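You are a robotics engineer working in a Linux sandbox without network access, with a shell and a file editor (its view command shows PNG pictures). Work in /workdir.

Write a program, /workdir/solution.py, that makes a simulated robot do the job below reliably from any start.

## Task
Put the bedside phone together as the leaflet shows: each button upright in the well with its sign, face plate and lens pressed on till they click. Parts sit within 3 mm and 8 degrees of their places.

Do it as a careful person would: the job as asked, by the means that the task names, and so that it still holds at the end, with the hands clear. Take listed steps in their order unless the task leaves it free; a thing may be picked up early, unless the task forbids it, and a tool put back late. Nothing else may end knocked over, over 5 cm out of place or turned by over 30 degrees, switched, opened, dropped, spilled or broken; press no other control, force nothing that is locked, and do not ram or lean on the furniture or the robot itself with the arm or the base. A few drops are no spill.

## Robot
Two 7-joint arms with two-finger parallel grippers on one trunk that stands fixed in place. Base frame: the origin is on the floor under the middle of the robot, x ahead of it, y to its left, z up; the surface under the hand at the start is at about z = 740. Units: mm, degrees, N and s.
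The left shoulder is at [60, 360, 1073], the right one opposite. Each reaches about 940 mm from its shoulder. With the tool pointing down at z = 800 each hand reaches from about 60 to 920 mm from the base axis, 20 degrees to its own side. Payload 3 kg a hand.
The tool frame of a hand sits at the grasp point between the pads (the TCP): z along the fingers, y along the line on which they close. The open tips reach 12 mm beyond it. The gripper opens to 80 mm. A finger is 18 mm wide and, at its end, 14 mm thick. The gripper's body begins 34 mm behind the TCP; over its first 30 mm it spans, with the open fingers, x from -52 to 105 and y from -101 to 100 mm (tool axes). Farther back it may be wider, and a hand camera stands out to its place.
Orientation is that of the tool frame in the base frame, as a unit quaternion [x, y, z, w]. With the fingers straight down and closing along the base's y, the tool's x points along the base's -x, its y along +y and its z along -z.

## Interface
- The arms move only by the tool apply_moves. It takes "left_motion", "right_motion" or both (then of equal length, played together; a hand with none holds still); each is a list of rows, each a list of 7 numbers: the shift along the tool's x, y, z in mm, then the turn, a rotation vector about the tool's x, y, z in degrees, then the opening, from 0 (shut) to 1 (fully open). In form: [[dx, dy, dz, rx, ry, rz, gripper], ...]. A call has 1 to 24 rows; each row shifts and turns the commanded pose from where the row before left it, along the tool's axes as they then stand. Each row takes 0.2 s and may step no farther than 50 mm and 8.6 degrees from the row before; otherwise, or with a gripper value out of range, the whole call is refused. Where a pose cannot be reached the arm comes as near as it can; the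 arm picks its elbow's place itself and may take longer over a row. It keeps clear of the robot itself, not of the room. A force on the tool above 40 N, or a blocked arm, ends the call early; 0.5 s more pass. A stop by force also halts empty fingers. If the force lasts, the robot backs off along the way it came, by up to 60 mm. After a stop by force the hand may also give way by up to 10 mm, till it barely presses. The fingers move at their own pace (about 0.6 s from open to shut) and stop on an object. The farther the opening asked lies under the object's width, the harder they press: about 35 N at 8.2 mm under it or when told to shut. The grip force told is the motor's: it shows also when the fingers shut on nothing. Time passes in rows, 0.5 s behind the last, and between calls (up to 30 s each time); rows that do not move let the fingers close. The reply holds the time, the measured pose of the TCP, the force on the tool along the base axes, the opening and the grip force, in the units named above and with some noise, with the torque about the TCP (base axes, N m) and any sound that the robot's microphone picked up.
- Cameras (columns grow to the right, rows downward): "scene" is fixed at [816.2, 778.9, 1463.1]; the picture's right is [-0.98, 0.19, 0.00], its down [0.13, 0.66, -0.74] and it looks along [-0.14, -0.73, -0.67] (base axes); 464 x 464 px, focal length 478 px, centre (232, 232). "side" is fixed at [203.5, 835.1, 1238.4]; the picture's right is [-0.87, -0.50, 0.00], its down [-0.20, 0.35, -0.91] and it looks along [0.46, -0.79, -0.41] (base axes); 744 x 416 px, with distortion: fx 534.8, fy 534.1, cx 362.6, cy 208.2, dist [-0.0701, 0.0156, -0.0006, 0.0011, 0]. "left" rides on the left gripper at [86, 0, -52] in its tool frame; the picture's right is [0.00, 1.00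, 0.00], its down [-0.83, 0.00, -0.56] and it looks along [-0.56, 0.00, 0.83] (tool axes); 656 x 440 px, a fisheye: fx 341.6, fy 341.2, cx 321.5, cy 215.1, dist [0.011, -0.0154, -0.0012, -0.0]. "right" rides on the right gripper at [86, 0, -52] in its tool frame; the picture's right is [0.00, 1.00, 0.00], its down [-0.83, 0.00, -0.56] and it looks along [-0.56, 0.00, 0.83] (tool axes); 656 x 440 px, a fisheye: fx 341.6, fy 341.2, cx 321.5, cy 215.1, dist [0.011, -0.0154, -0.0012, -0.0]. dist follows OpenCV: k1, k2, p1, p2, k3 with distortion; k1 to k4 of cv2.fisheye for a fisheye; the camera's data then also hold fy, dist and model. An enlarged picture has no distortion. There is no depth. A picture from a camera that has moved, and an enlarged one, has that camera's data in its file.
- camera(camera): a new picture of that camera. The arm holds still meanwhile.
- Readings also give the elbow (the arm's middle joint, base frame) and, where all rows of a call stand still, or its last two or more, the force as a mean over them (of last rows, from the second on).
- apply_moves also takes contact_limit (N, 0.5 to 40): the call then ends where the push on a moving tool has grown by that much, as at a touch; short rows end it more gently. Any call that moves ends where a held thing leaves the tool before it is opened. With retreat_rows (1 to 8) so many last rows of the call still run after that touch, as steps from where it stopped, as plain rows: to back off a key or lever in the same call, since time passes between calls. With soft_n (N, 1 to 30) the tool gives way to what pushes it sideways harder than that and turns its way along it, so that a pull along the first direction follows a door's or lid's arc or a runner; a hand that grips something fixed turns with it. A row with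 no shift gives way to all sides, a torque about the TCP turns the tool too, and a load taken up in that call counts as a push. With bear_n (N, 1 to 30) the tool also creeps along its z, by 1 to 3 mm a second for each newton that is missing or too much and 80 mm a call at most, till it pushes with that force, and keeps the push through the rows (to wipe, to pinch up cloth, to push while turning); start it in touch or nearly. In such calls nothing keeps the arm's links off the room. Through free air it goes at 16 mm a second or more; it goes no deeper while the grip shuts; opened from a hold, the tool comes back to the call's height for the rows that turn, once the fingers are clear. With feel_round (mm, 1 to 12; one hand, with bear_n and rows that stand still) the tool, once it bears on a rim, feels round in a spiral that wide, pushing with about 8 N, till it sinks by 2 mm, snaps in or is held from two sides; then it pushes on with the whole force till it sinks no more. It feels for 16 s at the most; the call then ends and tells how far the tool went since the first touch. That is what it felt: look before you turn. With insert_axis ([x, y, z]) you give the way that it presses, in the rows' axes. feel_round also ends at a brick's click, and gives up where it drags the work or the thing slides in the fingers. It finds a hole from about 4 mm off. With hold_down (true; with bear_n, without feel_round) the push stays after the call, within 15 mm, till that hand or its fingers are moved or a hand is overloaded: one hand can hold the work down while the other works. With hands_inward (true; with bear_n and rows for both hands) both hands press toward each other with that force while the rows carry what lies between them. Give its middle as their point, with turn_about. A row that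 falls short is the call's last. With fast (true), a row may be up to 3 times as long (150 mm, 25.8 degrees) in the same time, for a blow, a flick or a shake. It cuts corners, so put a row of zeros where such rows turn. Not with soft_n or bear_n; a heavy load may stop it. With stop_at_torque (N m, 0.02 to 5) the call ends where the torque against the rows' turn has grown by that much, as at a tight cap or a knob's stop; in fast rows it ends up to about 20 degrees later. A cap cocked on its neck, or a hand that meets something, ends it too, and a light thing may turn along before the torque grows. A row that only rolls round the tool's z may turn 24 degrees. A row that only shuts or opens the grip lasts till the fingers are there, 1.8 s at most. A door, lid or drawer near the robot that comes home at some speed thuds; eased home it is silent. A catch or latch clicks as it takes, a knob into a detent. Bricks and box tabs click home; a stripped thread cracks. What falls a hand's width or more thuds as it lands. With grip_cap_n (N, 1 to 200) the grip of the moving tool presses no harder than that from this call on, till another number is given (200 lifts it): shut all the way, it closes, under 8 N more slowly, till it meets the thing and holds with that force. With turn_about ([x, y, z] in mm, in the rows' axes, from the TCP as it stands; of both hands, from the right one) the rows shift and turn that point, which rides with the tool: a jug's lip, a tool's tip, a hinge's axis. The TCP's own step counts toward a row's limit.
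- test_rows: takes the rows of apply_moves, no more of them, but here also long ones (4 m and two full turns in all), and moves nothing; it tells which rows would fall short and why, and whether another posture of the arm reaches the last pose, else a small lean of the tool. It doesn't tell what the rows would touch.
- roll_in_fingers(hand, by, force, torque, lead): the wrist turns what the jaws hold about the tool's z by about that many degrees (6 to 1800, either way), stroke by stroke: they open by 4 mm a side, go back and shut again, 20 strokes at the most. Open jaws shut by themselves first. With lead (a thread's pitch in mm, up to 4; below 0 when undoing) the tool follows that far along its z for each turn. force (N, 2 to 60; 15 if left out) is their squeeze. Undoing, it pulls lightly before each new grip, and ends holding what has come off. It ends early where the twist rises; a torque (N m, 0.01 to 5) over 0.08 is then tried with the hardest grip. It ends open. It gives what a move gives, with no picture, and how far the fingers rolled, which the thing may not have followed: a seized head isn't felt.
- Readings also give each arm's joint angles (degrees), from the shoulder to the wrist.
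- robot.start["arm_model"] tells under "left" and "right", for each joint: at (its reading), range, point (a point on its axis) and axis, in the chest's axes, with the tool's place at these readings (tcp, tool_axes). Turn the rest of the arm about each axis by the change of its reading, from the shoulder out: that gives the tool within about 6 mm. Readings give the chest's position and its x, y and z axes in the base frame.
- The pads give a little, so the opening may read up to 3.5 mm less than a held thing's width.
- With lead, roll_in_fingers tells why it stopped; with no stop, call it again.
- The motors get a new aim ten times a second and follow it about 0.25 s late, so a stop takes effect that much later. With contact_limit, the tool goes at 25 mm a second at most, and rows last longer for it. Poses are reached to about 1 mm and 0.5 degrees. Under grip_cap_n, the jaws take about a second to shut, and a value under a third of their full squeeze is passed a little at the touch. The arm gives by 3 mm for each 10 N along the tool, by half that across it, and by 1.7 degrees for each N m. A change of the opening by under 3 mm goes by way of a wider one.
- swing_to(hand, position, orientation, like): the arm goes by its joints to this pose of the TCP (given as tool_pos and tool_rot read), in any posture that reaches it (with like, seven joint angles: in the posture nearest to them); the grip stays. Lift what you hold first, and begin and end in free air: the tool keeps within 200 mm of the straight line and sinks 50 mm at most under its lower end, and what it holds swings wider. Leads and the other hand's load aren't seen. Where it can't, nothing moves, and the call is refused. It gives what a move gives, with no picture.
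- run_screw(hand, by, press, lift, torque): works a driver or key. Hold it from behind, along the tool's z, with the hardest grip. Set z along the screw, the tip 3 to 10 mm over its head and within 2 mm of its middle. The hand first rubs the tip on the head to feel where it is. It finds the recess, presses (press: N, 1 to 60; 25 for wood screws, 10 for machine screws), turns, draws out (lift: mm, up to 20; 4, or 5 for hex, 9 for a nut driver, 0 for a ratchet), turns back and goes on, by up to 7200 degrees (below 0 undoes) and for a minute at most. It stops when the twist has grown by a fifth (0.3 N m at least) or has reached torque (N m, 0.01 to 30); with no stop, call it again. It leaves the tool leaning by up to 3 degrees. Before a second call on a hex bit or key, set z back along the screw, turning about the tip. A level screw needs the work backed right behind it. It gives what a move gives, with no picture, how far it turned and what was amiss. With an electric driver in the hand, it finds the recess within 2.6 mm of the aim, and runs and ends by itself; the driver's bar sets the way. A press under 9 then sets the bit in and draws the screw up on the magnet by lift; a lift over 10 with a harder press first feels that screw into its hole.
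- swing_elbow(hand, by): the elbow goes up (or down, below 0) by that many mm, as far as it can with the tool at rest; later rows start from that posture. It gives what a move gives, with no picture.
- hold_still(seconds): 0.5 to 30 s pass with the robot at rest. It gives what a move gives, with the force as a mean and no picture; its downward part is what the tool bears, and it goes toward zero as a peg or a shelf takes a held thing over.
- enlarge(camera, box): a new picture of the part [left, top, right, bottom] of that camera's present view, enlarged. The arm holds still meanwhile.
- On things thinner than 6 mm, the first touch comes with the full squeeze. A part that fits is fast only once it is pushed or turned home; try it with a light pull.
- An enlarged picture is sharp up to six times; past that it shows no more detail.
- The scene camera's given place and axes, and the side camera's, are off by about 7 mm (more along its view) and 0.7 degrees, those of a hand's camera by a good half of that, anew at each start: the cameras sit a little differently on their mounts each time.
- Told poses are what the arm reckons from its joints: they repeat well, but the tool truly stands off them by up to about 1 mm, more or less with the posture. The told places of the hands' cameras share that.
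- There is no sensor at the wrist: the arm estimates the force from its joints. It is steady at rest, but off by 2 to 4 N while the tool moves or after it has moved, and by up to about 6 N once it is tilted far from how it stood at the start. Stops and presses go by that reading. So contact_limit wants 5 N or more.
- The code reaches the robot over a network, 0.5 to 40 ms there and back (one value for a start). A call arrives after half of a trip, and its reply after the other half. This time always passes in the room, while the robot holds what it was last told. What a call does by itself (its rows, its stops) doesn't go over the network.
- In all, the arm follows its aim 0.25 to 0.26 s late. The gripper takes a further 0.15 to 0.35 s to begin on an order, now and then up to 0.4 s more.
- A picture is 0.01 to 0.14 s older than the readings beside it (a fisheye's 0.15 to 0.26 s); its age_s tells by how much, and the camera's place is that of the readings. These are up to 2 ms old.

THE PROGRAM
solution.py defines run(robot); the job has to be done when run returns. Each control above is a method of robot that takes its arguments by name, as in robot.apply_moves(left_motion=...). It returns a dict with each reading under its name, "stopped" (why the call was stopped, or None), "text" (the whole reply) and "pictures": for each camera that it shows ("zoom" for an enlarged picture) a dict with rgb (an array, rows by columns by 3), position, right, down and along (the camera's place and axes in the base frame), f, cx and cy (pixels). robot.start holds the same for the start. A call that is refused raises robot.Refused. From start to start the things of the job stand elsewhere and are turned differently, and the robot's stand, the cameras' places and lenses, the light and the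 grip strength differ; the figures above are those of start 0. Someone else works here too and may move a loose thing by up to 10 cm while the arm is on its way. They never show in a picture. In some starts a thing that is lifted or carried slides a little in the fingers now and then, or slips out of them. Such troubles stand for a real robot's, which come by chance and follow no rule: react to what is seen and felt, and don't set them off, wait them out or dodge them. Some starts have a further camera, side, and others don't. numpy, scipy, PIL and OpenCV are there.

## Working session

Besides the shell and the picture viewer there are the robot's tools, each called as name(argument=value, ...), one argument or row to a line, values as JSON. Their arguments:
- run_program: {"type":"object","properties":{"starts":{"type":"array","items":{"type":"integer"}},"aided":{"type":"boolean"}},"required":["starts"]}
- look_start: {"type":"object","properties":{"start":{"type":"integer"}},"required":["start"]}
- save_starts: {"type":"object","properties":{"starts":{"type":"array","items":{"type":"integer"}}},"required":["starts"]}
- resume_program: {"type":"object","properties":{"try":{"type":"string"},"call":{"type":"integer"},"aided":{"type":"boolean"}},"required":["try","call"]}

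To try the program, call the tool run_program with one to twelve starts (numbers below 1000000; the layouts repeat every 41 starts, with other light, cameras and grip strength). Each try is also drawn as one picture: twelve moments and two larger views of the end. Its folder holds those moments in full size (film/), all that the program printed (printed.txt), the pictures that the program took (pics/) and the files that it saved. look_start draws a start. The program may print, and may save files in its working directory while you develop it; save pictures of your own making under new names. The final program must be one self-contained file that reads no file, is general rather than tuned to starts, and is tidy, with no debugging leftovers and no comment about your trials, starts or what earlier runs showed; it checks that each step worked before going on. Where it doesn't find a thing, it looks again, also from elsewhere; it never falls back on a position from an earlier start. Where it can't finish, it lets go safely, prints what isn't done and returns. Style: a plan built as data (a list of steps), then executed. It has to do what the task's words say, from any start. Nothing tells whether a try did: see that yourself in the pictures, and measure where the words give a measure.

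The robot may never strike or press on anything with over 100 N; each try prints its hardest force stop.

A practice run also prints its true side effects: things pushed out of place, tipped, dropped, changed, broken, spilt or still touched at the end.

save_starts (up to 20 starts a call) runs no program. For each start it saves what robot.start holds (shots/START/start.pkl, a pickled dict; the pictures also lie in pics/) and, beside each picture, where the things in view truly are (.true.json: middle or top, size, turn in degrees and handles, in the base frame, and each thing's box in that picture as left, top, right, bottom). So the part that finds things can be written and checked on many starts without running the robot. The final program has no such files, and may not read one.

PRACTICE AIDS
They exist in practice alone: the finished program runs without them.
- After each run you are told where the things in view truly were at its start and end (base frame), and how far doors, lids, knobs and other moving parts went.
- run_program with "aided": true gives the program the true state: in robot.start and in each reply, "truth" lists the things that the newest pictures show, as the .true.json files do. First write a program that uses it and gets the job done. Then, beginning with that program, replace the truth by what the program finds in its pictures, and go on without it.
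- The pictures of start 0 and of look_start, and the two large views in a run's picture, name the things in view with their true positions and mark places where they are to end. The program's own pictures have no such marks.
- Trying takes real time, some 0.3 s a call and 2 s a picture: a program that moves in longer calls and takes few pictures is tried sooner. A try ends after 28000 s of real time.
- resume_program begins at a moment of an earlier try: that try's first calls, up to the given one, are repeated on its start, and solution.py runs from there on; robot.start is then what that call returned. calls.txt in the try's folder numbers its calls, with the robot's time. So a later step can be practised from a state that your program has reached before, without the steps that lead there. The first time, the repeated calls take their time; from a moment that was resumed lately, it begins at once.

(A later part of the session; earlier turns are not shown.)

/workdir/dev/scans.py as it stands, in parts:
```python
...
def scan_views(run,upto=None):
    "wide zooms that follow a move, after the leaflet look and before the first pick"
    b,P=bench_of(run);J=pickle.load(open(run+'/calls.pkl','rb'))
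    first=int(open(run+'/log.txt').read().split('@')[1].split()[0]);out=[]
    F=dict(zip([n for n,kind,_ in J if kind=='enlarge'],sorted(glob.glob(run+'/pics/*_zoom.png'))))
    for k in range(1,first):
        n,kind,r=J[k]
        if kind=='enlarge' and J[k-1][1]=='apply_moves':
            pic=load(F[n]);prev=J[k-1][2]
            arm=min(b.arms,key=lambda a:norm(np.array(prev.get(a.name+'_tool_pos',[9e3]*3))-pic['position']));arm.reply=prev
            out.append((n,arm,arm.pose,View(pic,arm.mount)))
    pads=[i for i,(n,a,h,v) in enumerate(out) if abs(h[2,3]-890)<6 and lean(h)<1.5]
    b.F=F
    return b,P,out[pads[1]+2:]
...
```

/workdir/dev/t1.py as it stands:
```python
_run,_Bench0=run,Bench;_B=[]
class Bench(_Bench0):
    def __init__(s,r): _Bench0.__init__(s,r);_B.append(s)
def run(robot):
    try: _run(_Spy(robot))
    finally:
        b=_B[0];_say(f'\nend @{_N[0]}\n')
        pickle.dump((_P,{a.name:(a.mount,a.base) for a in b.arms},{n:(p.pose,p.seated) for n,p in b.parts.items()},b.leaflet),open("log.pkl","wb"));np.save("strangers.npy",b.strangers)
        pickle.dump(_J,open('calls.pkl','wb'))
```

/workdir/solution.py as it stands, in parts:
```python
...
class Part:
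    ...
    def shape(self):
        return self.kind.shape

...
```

run_program(
  starts=[158,159,160,161,162,163,164,165,166,167,168,169],
)

```text
start 158: the program ran to its end; ended at 651 s after 369 calls; force stops 0; side effects: none; picture: runs/042_start158/film.png
truly, at the start (base frame, mm): one button middle [582.0, -340.0, 751.0], turned 36.0 degrees; two button middle [595.0, -217.0, 751.0], turned 113.0 degrees; three button middle [661.0, -350.0, 751.0], turned 3.0 degrees; four button middle [618.0, -397.0, 751.0], turned 170.0 degrees; five button middle [525.0, -165.0, 751.0], turned -66.0 degrees; six button middle [531.0, -20.0, 751.0], turned -176.0 degrees; seven button middle [534.0, -385.0, 751.0], turned 62.0 degrees; eight button middle [599.0, -171.0, 751.0], turned -18.0 degrees; nine button middle [564.0, 128.0, 751.0], turned 167.0 degrees; star button middle [744.0, -233.0, 751.0], turned -109.0 degrees; zero button middle [651.0, -298.0, 751.0], turned 33.0 degrees; hash button middle [709.0, -399.0, 751.0], turned -131.0 degrees; red service button middle [748.0, -318.0, 751.0], turned -39.0 degrees; green service button middle [533.0, -248.0, 751.0], turned -15.0 degrees; blue service button middle [482.0, -77.0, 751.0], turned 62.0 degrees; hook plunger middle [521.0, 208.0, 752.0], turned -139.0 degrees
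truly, at the end (base frame, mm): one button middle [673.0, -38.0, 771.0], turned -91.0 degrees; two button middle [673.0, -65.0, 771.0], turned -90.0 degrees; three button middle [673.0, -94.0, 771.0], turned -90.0 degrees; four button middle [649.0, -38.0, 771.0], turned -90.0 degrees; five button middle [649.0, -66.0, 771.0], turned -90.0 degrees; six button middle [649.0, -93.0, 771.0], turned -90.0 degrees; seven button middle [625.0, -37.0, 771.0], turned -90.0 degrees; eight button middle [625.0, -66.0, 771.0], turned -90.0 degrees; nine button middle [625.0, -93.0, 771.0], turned -90.0 degrees; star button middle [601.0, -38.0, 771.0], turned -90.0 degrees; zero button middle [601.0, -66.0, 771.0], turned -91.0 degrees; hash button middle [601.0, -93.0, 771.0], turned -90.0 degrees; red service button middle [733.0, -38.0, 771.0], turned -90.0 degrees; green service button middle [733.0, -66.0, 771.0], turned -90.0 degrees; blue service button middle [733.0, -94.0, 771.0], turned -90.0 degrees; hook plunger middle [700.0, 34.0, 770.0], turned 180.0 degrees
put button 2 in its well: the fingers didn't get it

start 159: the program ran to its end; ended at 712 s after 378 calls; force stops 0; side effects: none; picture: runs/042_start159/film.png
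truly, at the start (base frame, mm): one button middle [527.0, -137.0, 751.0], turned -111.0 degrees; two button middle [506.0, -321.0, 751.0], turned -65.0 degrees; three button middle [427.0, -240.0, 751.0], turned -74.0 degrees; four button middle [704.0, -125.0, 751.0], turned 67.0 degrees; five button middle [618.0, -89.0, 751.0], turned -141.0 degrees; six button middle [456.0, -164.0, 751.0], turned -177.0 degrees; seven button middle [472.0, -76.0, 751.0], turned -154.0 degrees; eight button middle [430.0, 142.0, 751.0], turned -102.0 degrees; nine button middle [755.0, -192.0, 751.0], turned -126.0 degrees; star button middle [492.0, 66.0, 751.0], turned -96.0 degrees; zero button middle [538.0, -63.0, 751.0], turned -68.0 degrees; hash button middle [381.0, -45.0, 751.0], turned 32.0 degrees; red service button middle [635.0, -281.0, 751.0], turned 138.0 degrees; green service button middle [391.0, 224.0, 751.0], turned 80.0 degrees; blue service button middle [603.0, -159.0, 751.0], turned -138.0 degrees; hook plunger middle [651.0, -28.0, 752.0], turned 68.0 degrees
truly, at the end (base frame, mm): one button middle [623.0, 112.0, 771.0], turned -90.0 degrees; two button middle [623.0, 84.0, 771.0], turned -91.0 degrees; three button middle [623.0, 56.0, 771.0], turned -90.0 degrees; four button middle [599.0, 112.0, 771.0], turned -90.0 degrees; five button middle [600.0, 84.0, 771.0], turned -90.0 degrees; six button middle [599.0, 56.0, 771.0], turned -90.0 degrees; seven button middle [575.0, 112.0, 771.0], turned -90.0 degrees; eight button middle [575.0, 84.0, 771.0], turned -90.0 degrees; nine button middle [576.0, 56.0, 771.0], turned -90.0 degrees; star button middle [551.0, 112.0, 771.0], turned 91.0 degrees; zero button middle [551.0, 84.0, 771.0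], turned -90.0 degrees; hash button middle [551.0, 56.0, 771.0], turned -90.0 degrees; red service button middle [683.0, 112.0, 771.0], turned -90.0 degrees; green service button middle [683.0, 84.0, 771.0], turned 90.0 degrees; blue service button middle [683.0, 56.0, 771.0], turned 90.0 degrees; hook plunger middle [650.0, 184.0, 770.0], turned 0.0 degrees
lay the face plate on: it isn't where it was

start 160: the program ran to its end; ended at 753 s after 398 calls; force stops 0; side effects: none; picture: runs/042_start160/film.png
truly, at the start (base frame, mm): one button middle [622.0, -237.0, 751.0], turned 143.0 degrees; two button middle [753.0, -231.0, 751.0], turned -75.0 degrees; three button middle [695.0, -153.0, 751.0], turned -4.0 degrees; four button middle [680.0, -223.0, 751.0], turned -45.0 degrees; five button middle [616.0, -335.0, 751.0], turned 152.0 degrees; six button middle [810.0, -318.0, 751.0], turned -129.0 degrees; seven button middle [645.0, -181.0, 751.0], turned -177.0 degrees; eight button middle [547.0, -359.0, 751.0], turned 134.0 degrees; nine button middle [682.0, -83.0, 751.0], turned -153.0 degrees; star button middle [603.0, -120.0, 751.0], turned 61.0 degrees; zero button middle [539.0, 120.0, 751.0], turned -62.0 degrees; hash button middle [504.0, -128.0, 751.0], turned 78.0 degrees; red service button middle [580.0, -210.0, 751.0], turned 168.0 degrees; green service button middle [746.0, -129.0, 751.0], turned -19.0 degrees; blue service button middle [675.0, -305.0, 751.0], turned 103.0 degrees; hook plunger middle [555.0, 46.0, 752.0], turned -67.0 degrees
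truly, at the end (base frame, mm): one button middle [723.0, 62.0, 771.0], turned -90.0 degrees; two button middle [723.0, 34.0, 771.0], turned -90.0 degrees; three button middle [723.0, 6.0, 771.0], turned -90.0 degrees; four button middle [699.0, 62.0, 771.0], turned -91.0 degrees; five button middle [699.0, 34.0, 771.0], turned -90.0 degrees; six button middle [699.0, 6.0, 771.0], turned -90.0 degrees; seven button middle [676.0, 62.0, 771.0], turned -90.0 degrees; eight button middle [676.0, 34.0, 771.0], turned -91.0 degrees; nine button middle [675.0, 6.0, 771.0], turned -90.0 degrees; star button middle [651.0, 62.0, 771.0], turned -90.0 degrees; zero button middle [652.0, 34.0, 771.0], turned -90.0 degrees; hash button middle [651.0, 6.0, 771.0], turned -90.0 degrees; red service button middle [784.0, 62.0, 771.0], turned -90.0 degrees; green service button middle [783.0, 34.0, 771.0], turned -90.0 degrees; blue service button middle [783.0, 6.0, 771.0], turned -90.0 degrees; hook plunger middle [751.0, 134.0, 770.0], turned -90.0 degrees
put button 3 in its well: it isn't where it was

start 161: the program ran to its end; ended at 649 s after 369 calls; force stops 0; side effects: none; picture: runs/042_start161/film.png
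truly, at the start (base frame, mm): one button middle [705.0, -130.0, 751.0], turned -9.0 degrees; two button middle [515.0, -110.0, 751.0], turned 167.0 degrees; three button middle [621.0, -318.0, 751.0], turned 126.0 degrees; four button middle [593.0, -240.0, 751.0], turned -55.0 degrees; five button middle [523.0, 65.0, 751.0], turned -98.0 degrees; six button middle [709.0, -225.0, 751.0], turned 156.0 degrees; seven button middle [763.0, -179.0, 751.0], turned -112.0 degrees; eight button middle [509.0, -210.0, 751.0], turned 74.0 degrees; nine button middle [811.0, -304.0, 751.0], turned -166.0 degrees; star button middle [765.0, -273.0, 751.0], turned -155.0 degrees; zero button middle [830.0, -204.0, 751.0], turned 4.0 degrees; hash button middle [543.0, -51.0, 751.0], turned -73.0 degrees; red service button middle [579.0, 30.0, 751.0], turned -117.0 degrees; green service button middle [567.0, -184.0, 751.0], turned -2.0 degrees; blue service button middle [581.0, -342.0, 751.0], turned 80.0 degrees; hook plunger middle [582.0, 108.0, 752.0], turned 81.0 degrees
truly, at the end (base frame, mm): one button middle [723.0, 13.0, 771.0], turned -90.0 degrees; two button middle [723.0, -15.0, 771.0], turned -90.0 degrees; three button middle [723.0, -43.0, 771.0], turned -89.0 degrees; four button middle [700.0, 12.0, 771.0], turned -90.0 degrees; five button middle [700.0, -15.0, 771.0], turned -90.0 degrees; six button middle [700.0, -43.0, 771.0], turned -90.0 degrees; seven button middle [675.0, 13.0, 771.0], turned -89.0 degrees; eight button middle [675.0, -16.0, 771.0], turned -90.0 degrees; nine button middle [675.0, -43.0, 771.0], turned -90.0 degrees; star button middle [652.0, 12.0, 771.0], turned -90.0 degrees; zero button middle [651.0, -15.0, 771.0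], turned -90.0 degrees; hash button middle [651.0, -44.0, 771.0], turned -89.0 degrees; red service button middle [783.0, 13.0, 771.0], turned 90.0 degrees; green service button middle [783.0, -16.0, 771.0], turned -90.0 degrees; blue service button middle [783.0, -43.0, 771.0], turned -90.0 degrees; hook plunger middle [750.0, 84.0, 770.0], turned 90.0 degrees

start 162: the program ran to its end; ended at 716 s after 397 calls; force stops 0; side effects: none; picture: runs/042_start162/film.png
truly, at the start (base frame, mm): one button middle [582.0, -132.0, 751.0], turned -157.0 degrees; two button middle [705.0, -281.0, 751.0], turned -155.0 degrees; three button middle [635.0, -121.0, 751.0], turned 11.0 degrees; four button middle [540.0, -393.0, 751.0], turned -135.0 degrees; five button middle [762.0, -274.0, 751.0], turned 107.0 degrees; six button middle [804.0, -207.0, 751.0], turned 112.0 degrees; seven button middle [655.0, -388.0, 751.0], turned -14.0 degrees; eight button middle [893.0, -235.0, 751.0], turned 54.0 degrees; nine button middle [581.0, -70.0, 751.0], turned -97.0 degrees; star button middle [642.0, -263.0, 751.0], turned -115.0 degrees; zero button middle [720.0, -123.0, 751.0], turned -40.0 degrees; hash button middle [575.0, -1.0, 751.0], turned -163.0 degrees; red service button middle [831.0, -135.0, 751.0], turned 119.0 degrees; green service button middle [741.0, -181.0, 751.0], turned 100.0 degrees; blue service button middle [580.0, -263.0, 751.0], turned -61.0 degrees; hook plunger middle [584.0, 248.0, 752.0], turned 176.0 degrees
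truly, at the end (base frame, mm): one button middle [723.0, 12.0, 771.0], turned -89.0 degrees; two button middle [723.0, -16.0, 771.0], turned -90.0 degrees; three button middle [723.0, -44.0, 771.0], turned -90.0 degrees; four button middle [699.0, 12.0, 771.0], turned -90.0 degrees; five button middle [699.0, -16.0, 771.0], turned -90.0 degrees; six button middle [700.0, -43.0, 771.0], turned -90.0 degrees; seven button middle [675.0, 12.0, 771.0], turned -90.0 degrees; eight button middle [675.0, -16.0, 771.0], turned -90.0 degrees; nine button middle [675.0, -43.0, 771.0], turned -90.0 degrees; star button middle [651.0, 12.0, 771.0], turned -90.0 degrees; zero button middle [651.0, -16.0, 771.0], turned -90.0 degrees; hash button middle [652.0, -43.0, 771.0], turned 90.0 degrees; red service button middle [783.0, 12.0, 771.0], turned 90.0 degrees; green service button middle [783.0, -16.0, 771.0], turned 90.0 degrees; blue service button middle [783.0, -43.0, 771.0], turned 90.0 degrees; hook plunger middle [750.0, 84.0, 770.0], turned 0.0 degrees

start 163: the program ran to its end; ended at 780 s after 397 calls; force stops 0; side effects: none; picture: runs/042_start163/film.png
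truly, at the start (base frame, mm): one button middle [661.0, -120.0, 751.0], turned -176.0 degrees; two button middle [546.0, -9.0, 751.0], turned -73.0 degrees; three button middle [576.0, 128.0, 751.0], turned -3.0 degrees; four button middle [846.0, -139.0, 751.0], turned -8.0 degrees; five button middle [540.0, -191.0, 751.0], turned -130.0 degrees; six button middle [599.0, -150.0, 751.0], turned 116.0 degrees; seven button middle [495.0, 116.0, 751.0], turned -53.0 degrees; eight button middle [726.0, -97.0, 751.0], turned 45.0 degrees; nine button middle [770.0, -156.0, 751.0], turned 129.0 degrees; star button middle [609.0, -27.0, 751.0], turned -129.0 degrees; zero button middle [776.0, -281.0, 751.0], turned 58.0 degrees; hash button middle [693.0, -241.0, 751.0], turned 74.0 degrees; red service button middle [647.0, -165.0, 751.0], turned 158.0 degrees; green service button middle [558.0, 218.0, 751.0], turned 91.0 degrees; blue service button middle [742.0, -33.0, 751.0], turned -105.0 degrees; hook plunger middle [528.0, -82.0, 752.0], turned 8.0 degrees
truly, at the end (base frame, mm): one button middle [723.0, 112.0, 771.0], turned -90.0 degrees; two button middle [723.0, 84.0, 771.0], turned -90.0 degrees; three button middle [723.0, 56.0, 771.0], turned -89.0 degrees; four button middle [699.0, 112.0, 771.0], turned -90.0 degrees; five button middle [699.0, 84.0, 771.0], turned -91.0 degrees; six button middle [699.0, 56.0, 771.0], turned -90.0 degrees; seven button middle [675.0, 112.0, 771.0], turned -90.0 degrees; eight button middle [675.0, 84.0, 771.0], turned -90.0 degrees; nine button middle [676.0, 56.0, 771.0], turned -90.0 degrees; star button middle [651.0, 112.0, 771.0], turned -90.0 degrees; zero button middle [651.0, 85.0, 771.0], turned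 -89.0 degrees; hash button middle [651.0, 56.0, 771.0], turned 90.0 degrees; red service button middle [783.0, 113.0, 771.0], turned 90.0 degrees; green service button middle [783.0, 85.0, 771.0], turned 90.0 degrees; blue service button middle [783.0, 57.0, 771.0], turned -90.0 degrees; hook plunger middle [750.0, 185.0, 770.0], turned 0.0 degrees
lay the face plate on: it isn't where it was

start 164: the program ran to its end; ended at 646 s after 367 calls; force stops 0; side effects: none; picture: runs/042_start164/film.png
truly, at the start (base frame, mm): one button middle [533.0, -102.0, 751.0], turned -67.0 degrees; two button middle [688.0, -279.0, 751.0], turned 92.0 degrees; three button middle [542.0, -260.0, 751.0], turned 153.0 degrees; four button middle [654.0, -120.0, 751.0], turned -22.0 degrees; five button middle [592.0, -255.0, 751.0], turned -161.0 degrees; six button middle [504.0, 182.0, 751.0], turned 59.0 degrees; seven button middle [586.0, 84.0, 751.0], turned -174.0 degrees; eight button middle [740.0, -202.0, 751.0], turned 138.0 degrees; nine button middle [698.0, -98.0, 751.0], turned -163.0 degrees; star button middle [786.0, -157.0, 751.0], turned -157.0 degrees; zero button middle [538.0, 34.0, 751.0], turned -31.0 degrees; hash button middle [761.0, -312.0, 751.0], turned 141.0 degrees; red service button middle [592.0, -131.0, 751.0], turned -26.0 degrees; green service button middle [557.0, -23.0, 751.0], turned -147.0 degrees; blue service button middle [639.0, -60.0, 751.0], turned 0.0 degrees; hook plunger middle [537.0, 124.0, 752.0], turned 47.0 degrees
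truly, at the end (base frame, mm): one button middle [723.0, 62.0, 771.0], turned -90.0 degrees; two button middle [723.0, 34.0, 771.0], turned -89.0 degrees; three button middle [723.0, 6.0, 771.0], turned -90.0 degrees; four button middle [699.0, 62.0, 771.0], turned -90.0 degrees; five button middle [699.0, 34.0, 771.0], turned -90.0 degrees; six button middle [699.0, 6.0, 771.0], turned -90.0 degrees; seven button middle [675.0, 62.0, 771.0], turned -90.0 degrees; eight button middle [675.0, 34.0, 771.0], turned -90.0 degrees; nine button middle [675.0, 6.0, 771.0], turned -90.0 degrees; star button middle [651.0, 63.0, 771.0], turned -90.0 degrees; zero button middle [651.0, 34.0, 771.0], turned -90.0 degrees; hash button middle [651.0, 6.0, 771.0], turned -90.0 degrees; red service button middle [783.0, 62.0, 771.0], turned 91.0 degrees; green service button middle [783.0, 34.0, 771.0], turned -90.0 degrees; blue service button middle [783.0, 5.0, 771.0], turned 90.0 degrees; hook plunger middle [750.0, 133.0, 770.0], turned 90.0 degrees

start 165: the program ran to its end; ended at 715 s after 395 calls; force stops 0; side effects: none; picture: runs/042_start165/film.png
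truly, at the start (base frame, mm): one button middle [523.0, -199.0, 751.0], turned 26.0 degrees; two button middle [615.0, -290.0, 751.0], turned -46.0 degrees; three button middle [815.0, -274.0, 751.0], turned 54.0 degrees; four button middle [510.0, -111.0, 751.0], turned 74.0 degrees; five button middle [582.0, -80.0, 751.0], turned 161.0 degrees; six button middle [495.0, -257.0, 751.0], turned 53.0 degrees; seven button middle [466.0, -207.0, 751.0], turned -148.0 degrees; eight button middle [452.0, -41.0, 751.0], turned 153.0 degrees; nine button middle [670.0, -237.0, 751.0], turned 16.0 degrees; star button middle [664.0, -183.0, 751.0], turned -11.0 degrees; zero button middle [425.0, -101.0, 751.0], turned 50.0 degrees; hash button middle [431.0, -252.0, 751.0], turned -136.0 degrees; red service button middle [445.0, 170.0, 751.0], turned -7.0 degrees; green service button middle [648.0, -126.0, 751.0], turned -59.0 degrees; blue service button middle [564.0, -293.0, 751.0], turned -123.0 degrees; hook plunger middle [489.0, 178.0, 752.0], turned 161.0 degrees
truly, at the end (base frame, mm): one button middle [623.0, 62.0, 771.0], turned -90.0 degrees; two button middle [623.0, 34.0, 771.0], turned -90.0 degrees; three button middle [623.0, 6.0, 771.0], turned -90.0 degrees; four button middle [599.0, 62.0, 771.0], turned -90.0 degrees; five button middle [599.0, 34.0, 771.0], turned -90.0 degrees; six button middle [599.0, 6.0, 771.0], turned -90.0 degrees; seven button middle [575.0, 62.0, 771.0], turned -90.0 degrees; eight button middle [575.0, 34.0, 771.0], turned -90.0 degrees; nine button middle [575.0, 6.0, 771.0], turned -91.0 degrees; star button middle [551.0, 62.0, 771.0], turned -90.0 degrees; zero button middle [551.0, 34.0, 771.0], turned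 -90.0 degrees; hash button middle [551.0, 6.0, 771.0], turned -90.0 degrees; red service button middle [683.0, 62.0, 771.0], turned -90.0 degrees; green service button middle [683.0, 34.0, 771.0], turned -90.0 degrees; blue service button middle [683.0, 6.0, 771.0], turned 90.0 degrees; hook plunger middle [650.0, 134.0, 770.0], turned -179.0 degrees
put button red in its well: it isn't where it was
put button # in its well: stopped in row 7 (right hand): the held thing left the tool; the commanded pose is now the measured one

start 166: the program ran to its end; ended at 799 s after 412 calls; force stops 0; side effects: none; picture: runs/042_start166/film.png
truly, at the start (base frame, mm): one button middle [432.0, 41.0, 751.0], turned 160.0 degrees; two button middle [519.0, -104.0, 751.0], turned -153.0 degrees; three button middle [594.0, -83.0, 751.0], turned -12.0 degrees; four button middle [628.0, -145.0, 751.0], turned -131.0 degrees; five button middle [693.0, -322.0, 751.0], turned 165.0 degrees; six button middle [582.0, -213.0, 751.0], turned 70.0 degrees; seven button middle [385.0, 68.0, 751.0], turned 33.0 degrees; eight button middle [419.0, -352.0, 751.0], turned -106.0 degrees; nine button middle [692.0, -161.0, 751.0], turned -18.0 degrees; star button middle [640.0, -297.0, 751.0], turned 105.0 degrees; zero button middle [622.0, -359.0, 751.0], turned -2.0 degrees; hash button middle [544.0, -281.0, 751.0], turned 135.0 degrees; red service button middle [675.0, -232.0, 751.0], turned 63.0 degrees; green service button middle [460.0, -308.0, 751.0], turned -139.0 degrees; blue service button middle [446.0, -105.0, 751.0], turned -63.0 degrees; hook plunger middle [484.0, 76.0, 752.0], turned 170.0 degrees
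truly, at the end (base frame, mm): one button middle [623.0, 62.0, 771.0], turned -90.0 degrees; two button middle [623.0, 35.0, 771.0], turned -90.0 degrees; three button middle [623.0, 6.0, 771.0], turned -90.0 degrees; four button middle [599.0, 62.0, 771.0], turned -90.0 degrees; five button middle [599.0, 34.0, 771.0], turned -90.0 degrees; six button middle [599.0, 7.0, 771.0], turned -90.0 degrees; seven button middle [575.0, 62.0, 771.0], turned -91.0 degrees; eight button middle [575.0, 34.0, 771.0], turned -90.0 degrees; nine button middle [575.0, 7.0, 771.0], turned -90.0 degrees; star button middle [551.0, 62.0, 771.0], turned -90.0 degrees; zero button middle [551.0, 34.0, 771.0], turned -90.0 degrees; hash button middle [551.0, 6.0, 771.0], turned 90.0 degrees; red service button middle [683.0, 62.0, 771.0], turned -90.0 degrees; green service button middle [683.0, 34.0, 771.0], turned -90.0 degrees; blue service button middle [683.0, 6.0, 771.0], turned -90.0 degrees; hook plunger middle [650.0, 134.0, 770.0], turned -180.0 degrees
put button * in its well: stopped in row 9 (right hand): the held thing left the tool; the commanded pose is now the measured one
lay the face plate on: stopped in row 14 (left hand): the held thing left the tool; the commanded pose is now the measured one

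start 167: the program ran to its end; ended at 657 s after 368 calls; force stops 0; side effects: none; picture: runs/042_start167/film.png
truly, at the start (base frame, mm): one button middle [575.0, -206.0, 751.0], turned 124.0 degrees; two button middle [740.0, -47.0, 751.0], turned -169.0 degrees; three button middle [723.0, -127.0, 751.0], turned 104.0 degrees; four button middle [876.0, -130.0, 751.0], turned -33.0 degrees; five button middle [501.0, 156.0, 751.0], turned -163.0 degrees; six button middle [563.0, 118.0, 751.0], turned -79.0 degrees; seven button middle [638.0, -67.0, 751.0], turned 162.0 degrees; eight button middle [673.0, -266.0, 751.0], turned 80.0 degrees; nine button middle [517.0, 226.0, 751.0], turned 72.0 degrees; star button middle [755.0, -225.0, 751.0], turned 40.0 degrees; zero button middle [543.0, -309.0, 751.0], turned 13.0 degrees; hash button middle [503.0, -66.0, 751.0], turned -164.0 degrees; red service button middle [560.0, -120.0, 751.0], turned -16.0 degrees; green service button middle [579.0, 47.0, 751.0], turned -41.0 degrees; blue service button middle [678.0, -190.0, 751.0], turned 123.0 degrees; hook plunger middle [559.0, 157.0, 752.0], turned -29.0 degrees
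truly, at the end (base frame, mm): one button middle [723.0, 112.0, 771.0], turned -90.0 degrees; two button middle [723.0, 84.0, 771.0], turned -90.0 degrees; three button middle [723.0, 57.0, 771.0], turned -90.0 degrees; four button middle [699.0, 113.0, 771.0], turned -90.0 degrees; five button middle [699.0, 84.0, 771.0], turned -90.0 degrees; six button middle [699.0, 56.0, 771.0], turned -90.0 degrees; seven button middle [675.0, 112.0, 771.0], turned -90.0 degrees; eight button middle [675.0, 84.0, 771.0], turned -90.0 degrees; nine button middle [675.0, 57.0, 771.0], turned -90.0 degrees; star button middle [651.0, 112.0, 771.0], turned -90.0 degrees; zero button middle [651.0, 84.0, 771.0], turned -90.0 degrees; hash button middle [651.0, 56.0, 771.0], turned -90.0 degrees; red service button middle [783.0, 112.0, 771.0], turned 90.0 degrees; green service button middle [783.0, 84.0, 771.0], turned -90.0 degrees; blue service button middle [783.0, 56.0, 771.0], turned 90.0 degrees; hook plunger middle [750.0, 184.0, 770.0], turned 0.0 degrees

start 168: the program ran to its end; ended at 718 s after 402 calls; force stops 0; side effects: none; picture: runs/042_start168/film.png
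truly, at the start (base frame, mm): one button middle [600.0, -121.0, 751.0], turned 21.0 degrees; two button middle [500.0, -43.0, 751.0], turned -131.0 degrees; three button middle [696.0, -275.0, 751.0], turned -96.0 degrees; four button middle [645.0, -185.0, 751.0], turned -59.0 degrees; five button middle [741.0, -175.0, 751.0], turned 155.0 degrees; six button middle [878.0, -267.0, 751.0], turned -5.0 degrees; seven button middle [757.0, -117.0, 751.0], turned 92.0 degrees; eight button middle [789.0, -179.0, 751.0], turned 75.0 degrees; nine button middle [566.0, 90.0, 751.0], turned 101.0 degrees; star button middle [670.0, -316.0, 751.0], turned 94.0 degrees; zero button middle [632.0, -396.0, 751.0], turned -157.0 degrees; hash button middle [804.0, -395.0, 751.0], turned -72.0 degrees; red service button middle [547.0, -85.0, 751.0], turned 149.0 degrees; green service button middle [537.0, -184.0, 751.0], turned -106.0 degrees; blue service button middle [624.0, -287.0, 751.0], turned -19.0 degrees; hook plunger middle [486.0, -137.0, 752.0], turned 66.0 degrees
truly, at the end (base frame, mm): one button middle [723.0, 12.0, 771.0], turned -90.0 degrees; two button middle [723.0, -16.0, 771.0], turned -90.0 degrees; three button middle [723.0, -44.0, 771.0], turned -90.0 degrees; four button middle [699.0, 12.0, 771.0], turned -90.0 degrees; five button middle [699.0, -16.0, 771.0], turned -90.0 degrees; six button middle [699.0, -45.0, 771.0], turned -90.0 degrees; seven button middle [675.0, 12.0, 771.0], turned -90.0 degrees; eight button middle [675.0, -16.0, 771.0], turned -90.0 degrees; nine button middle [675.0, -44.0, 771.0], turned -91.0 degrees; star button middle [651.0, 12.0, 771.0], turned -91.0 degrees; zero button middle [651.0, -17.0,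 771.0], turned -90.0 degrees; hash button middle [651.0, -44.0, 771.0], turned -90.0 degrees; red service button middle [783.0, 12.0, 771.0], turned -90.0 degrees; green service button middle [783.0, -16.0, 771.0], turned 90.0 degrees; blue service button middle [783.0, -44.0, 771.0], turned 90.0 degrees; hook plunger middle [750.0, 83.0, 770.0], turned 0.0 degrees
put button 0 in its well: stopped in row 19 (right hand): the held thing left the tool; the commanded pose is now the measured one

start 169: the program ran to its end; ended at 731 s after 403 calls; force stops 0; side effects: none; picture: runs/042_start169/film.png
truly, at the start (base frame, mm): one button middle [667.0, -327.0, 751.0], turned 7.0 degrees; two button middle [920.0, -243.0, 751.0], turned -72.0 degrees; three button middle [543.0, -145.0, 751.0], turned -102.0 degrees; four button middle [616.0, -113.0, 751.0], turned 34.0 degrees; five button middle [577.0, 130.0, 751.0], turned 29.0 degrees; six button middle [644.0, -260.0, 751.0], turned 32.0 degrees; seven button middle [704.0, -453.0, 751.0], turned -160.0 degrees; eight button middle [779.0, -251.0, 751.0], turned 70.0 degrees; nine button middle [790.0, -162.0, 751.0], turned -65.0 degrees; star button middle [670.0, -124.0, 751.0], turned -141.0 degrees; zero button middle [608.0, -336.0, 751.0], turned -33.0 degrees; hash button middle [609.0, -209.0, 751.0], turned 49.0 degrees; red service button middle [552.0, -62.0, 751.0], turned -77.0 degrees; green service button middle [848.0, -153.0, 751.0], turned 156.0 degrees; blue service button middle [828.0, -273.0, 751.0], turned -106.0 degrees; hook plunger middle [573.0, 266.0, 752.0], turned -25.0 degrees
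truly, at the end (base frame, mm): one button middle [773.0, 12.0, 771.0], turned -90.0 degrees; two button middle [773.0, -16.0, 771.0], turned -90.0 degrees; three button middle [773.0, -44.0, 771.0], turned -90.0 degrees; four button middle [749.0, 12.0, 771.0], turned -90.0 degrees; five button middle [750.0, -16.0, 771.0], turned -90.0 degrees; six button middle [749.0, -44.0, 771.0], turned -90.0 degrees; seven button middle [725.0, 12.0, 771.0], turned -90.0 degrees; eight button middle [726.0, -16.0, 771.0], turned -90.0 degrees; nine button middle [725.0, -44.0, 771.0], turned -90.0 degrees; star button middle [701.0, 12.0, 771.0], turned -90.0 degrees; zero button middle [701.0, -16.0, 771.0], turned -90.0 degrees; hash button middle [701.0, -44.0, 771.0], turned -90.0 degrees; red service button middle [833.0, 12.0, 771.0], turned 90.0 degrees; green service button middle [833.0, -16.0, 771.0], turned 90.0 degrees; blue service button middle [833.0, -44.0, 771.0], turned -90.0 degrees; hook plunger middle [800.0, 84.0, 770.0], turned 180.0 degrees
put button 5 in its well: stopped in row 3 (right hand): the held thing left the tool; the commanded pose is now the measured one
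```

```bash
cd /workdir && cp solution.py dev/final_042.py; tail -4 runs/042_start169/calls.txt | cut -c1-200; grep -c snap runs/042_*/calls.txt | tr '\n' ' '; cat > dev/ends.py <<'E'
import sys,glob,cv2,numpy as np
ims=[]
for r in sorted(glob.glob(sys.argv[1])):
    z=sorted(glob.glob(r+'/pics/*_zoom.png'),key=lambda f:int(f.split('/')[-1].split('_')[0]))
    t=[]
    for f in(z[-1],z[-3]):
        im=cv2.imread(f)[::-1,::-1];im=(255*(im/255.)**.75).astype(np.uint8);h,w=im.shape[:2]
        c=im[:,max(0,w//2-int(h*.36)):w//2+int(h*.36)];t.append(cv2.resize(c,(190,264)))
    im=np.hstack(t);cv2.putText(im,r.split('start')[1],(2,14),0,.5,(0,255,255));ims.append(im)
while len(ims)%4: ims.append(ims[0]*0)
cv2.imwrite('/workdir/pics/a.png',np.vstack([np.hstack(ims[i:i+4]) for i in range(0,len(ims),4)]))
E
python dev/ends.py 'runs/042*'
```

```text
400 725.6 s enlarge
401 727.3 s apply_moves
402 727.3 s enlarge
403 730.8 s apply_moves
runs/042_start158/calls.txt:0 runs/042_start159/calls.txt:0 runs/042_start160/calls.txt:0 runs/042_start161/calls.txt:0 runs/042_start162/calls.txt:0 runs/042_start163/calls.txt:0 runs/042_start164/calls.txt:0 runs/042_start165/calls.txt:0 runs/042_start166/calls.txt:0 runs/042_start167/calls.txt:0 runs/042_start168/calls.txt:0 runs/042_start169/calls.txt:0 
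```

View /workdir/pics/a.png

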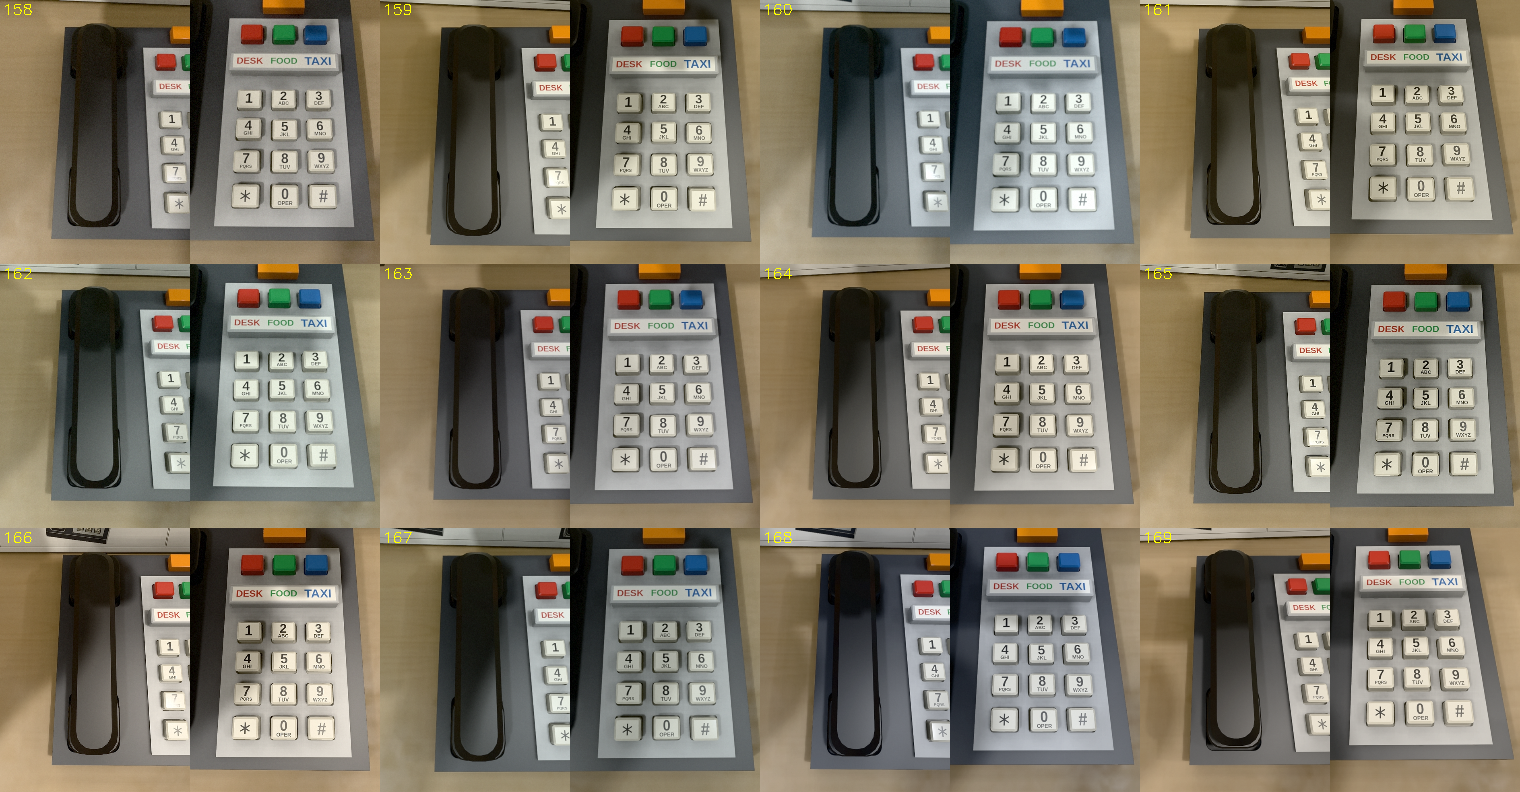

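```bash
cd /workdir && cat dev/t9.py; (cat src/*.py dev/w_log.py dev/t1.py; echo; echo "SEED=1;DROPS=3;CPU=600;DROPPED=['handset']"; cat dev/t9.py) > solution.py; python -c "import solution"
```

```text
# drops the handset at a random row of its carry, several times
_put=put;_D=[];_ARMED=[None];_R=[]
_ask=Arm.ask
def ask(self,control,**kw):
    if _ARMED[0] is not None and control=='apply_moves':
        key=self.name+'_motion';rows=kw[key]
        if self.grip==0:
            n=_ARMED[0]
            if n<len(rows):
                _ARMED[0]=None
                rows=[list(r) for r in rows[:n+6]]
                for r in rows[n:]: r[6]=0.58
                rows+=[[0]*6+[0.58]]*max(0,min(24-len(rows),n+4-len(rows)))
                _ask(self,control,**{key:rows})
                out=dict(_ask(self,control,**{key:[[0]*7]*2}));out['stopped']='TEST DROP';return out
            _ARMED[0]-=len(rows)
    return _ask(self,control,**kw)
Arm.ask=ask
def put(bench,part,grip,held,place):
    arm=grip.arm
    if not _R: _R.append(np.random.default_rng(int(abs(sum(arm.robot.start['left_tool_pos']))*10)+SEED))
    if part.name in DROPPED and is_seat(place) and _D.count(part.name)<DROPS:
        _D.append(part.name)
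        n=len(arm.way(arm.aim,shifted(arm.base@place,z=30)@inv(held),25))
        _ARMED[0]=int(_R[0].uniform(3+n*.3,5+n))
    try: return _put(bench,part,grip,held,place)
    finally: _ARMED[0]=None
ATTEMPTS=9
PLAN=[s for s in PLAN if 'button' not in s[0] and 'check' not in s[0]]
_att=attempt
def attempt(bench,*a):
    return _att(bench,*a)
_find=Bench.find
def find(self,part):
    if time.process_time()>CPU: LOG('CPU OUT');raise Setback("TEST it wasn't found")
    _find(self,part)
Bench.find=find
```

```bash
cd /workdir && (cat src/*.py dev/w_log.py dev/t1.py; echo; echo "SEED=2;DROPS=2;CPU=900;DROPPED=['handset','face plate']"; grep -v '^PLAN=' dev/t9.py) > solution.py; python -c "import solution"
```

```text
(no output)
```

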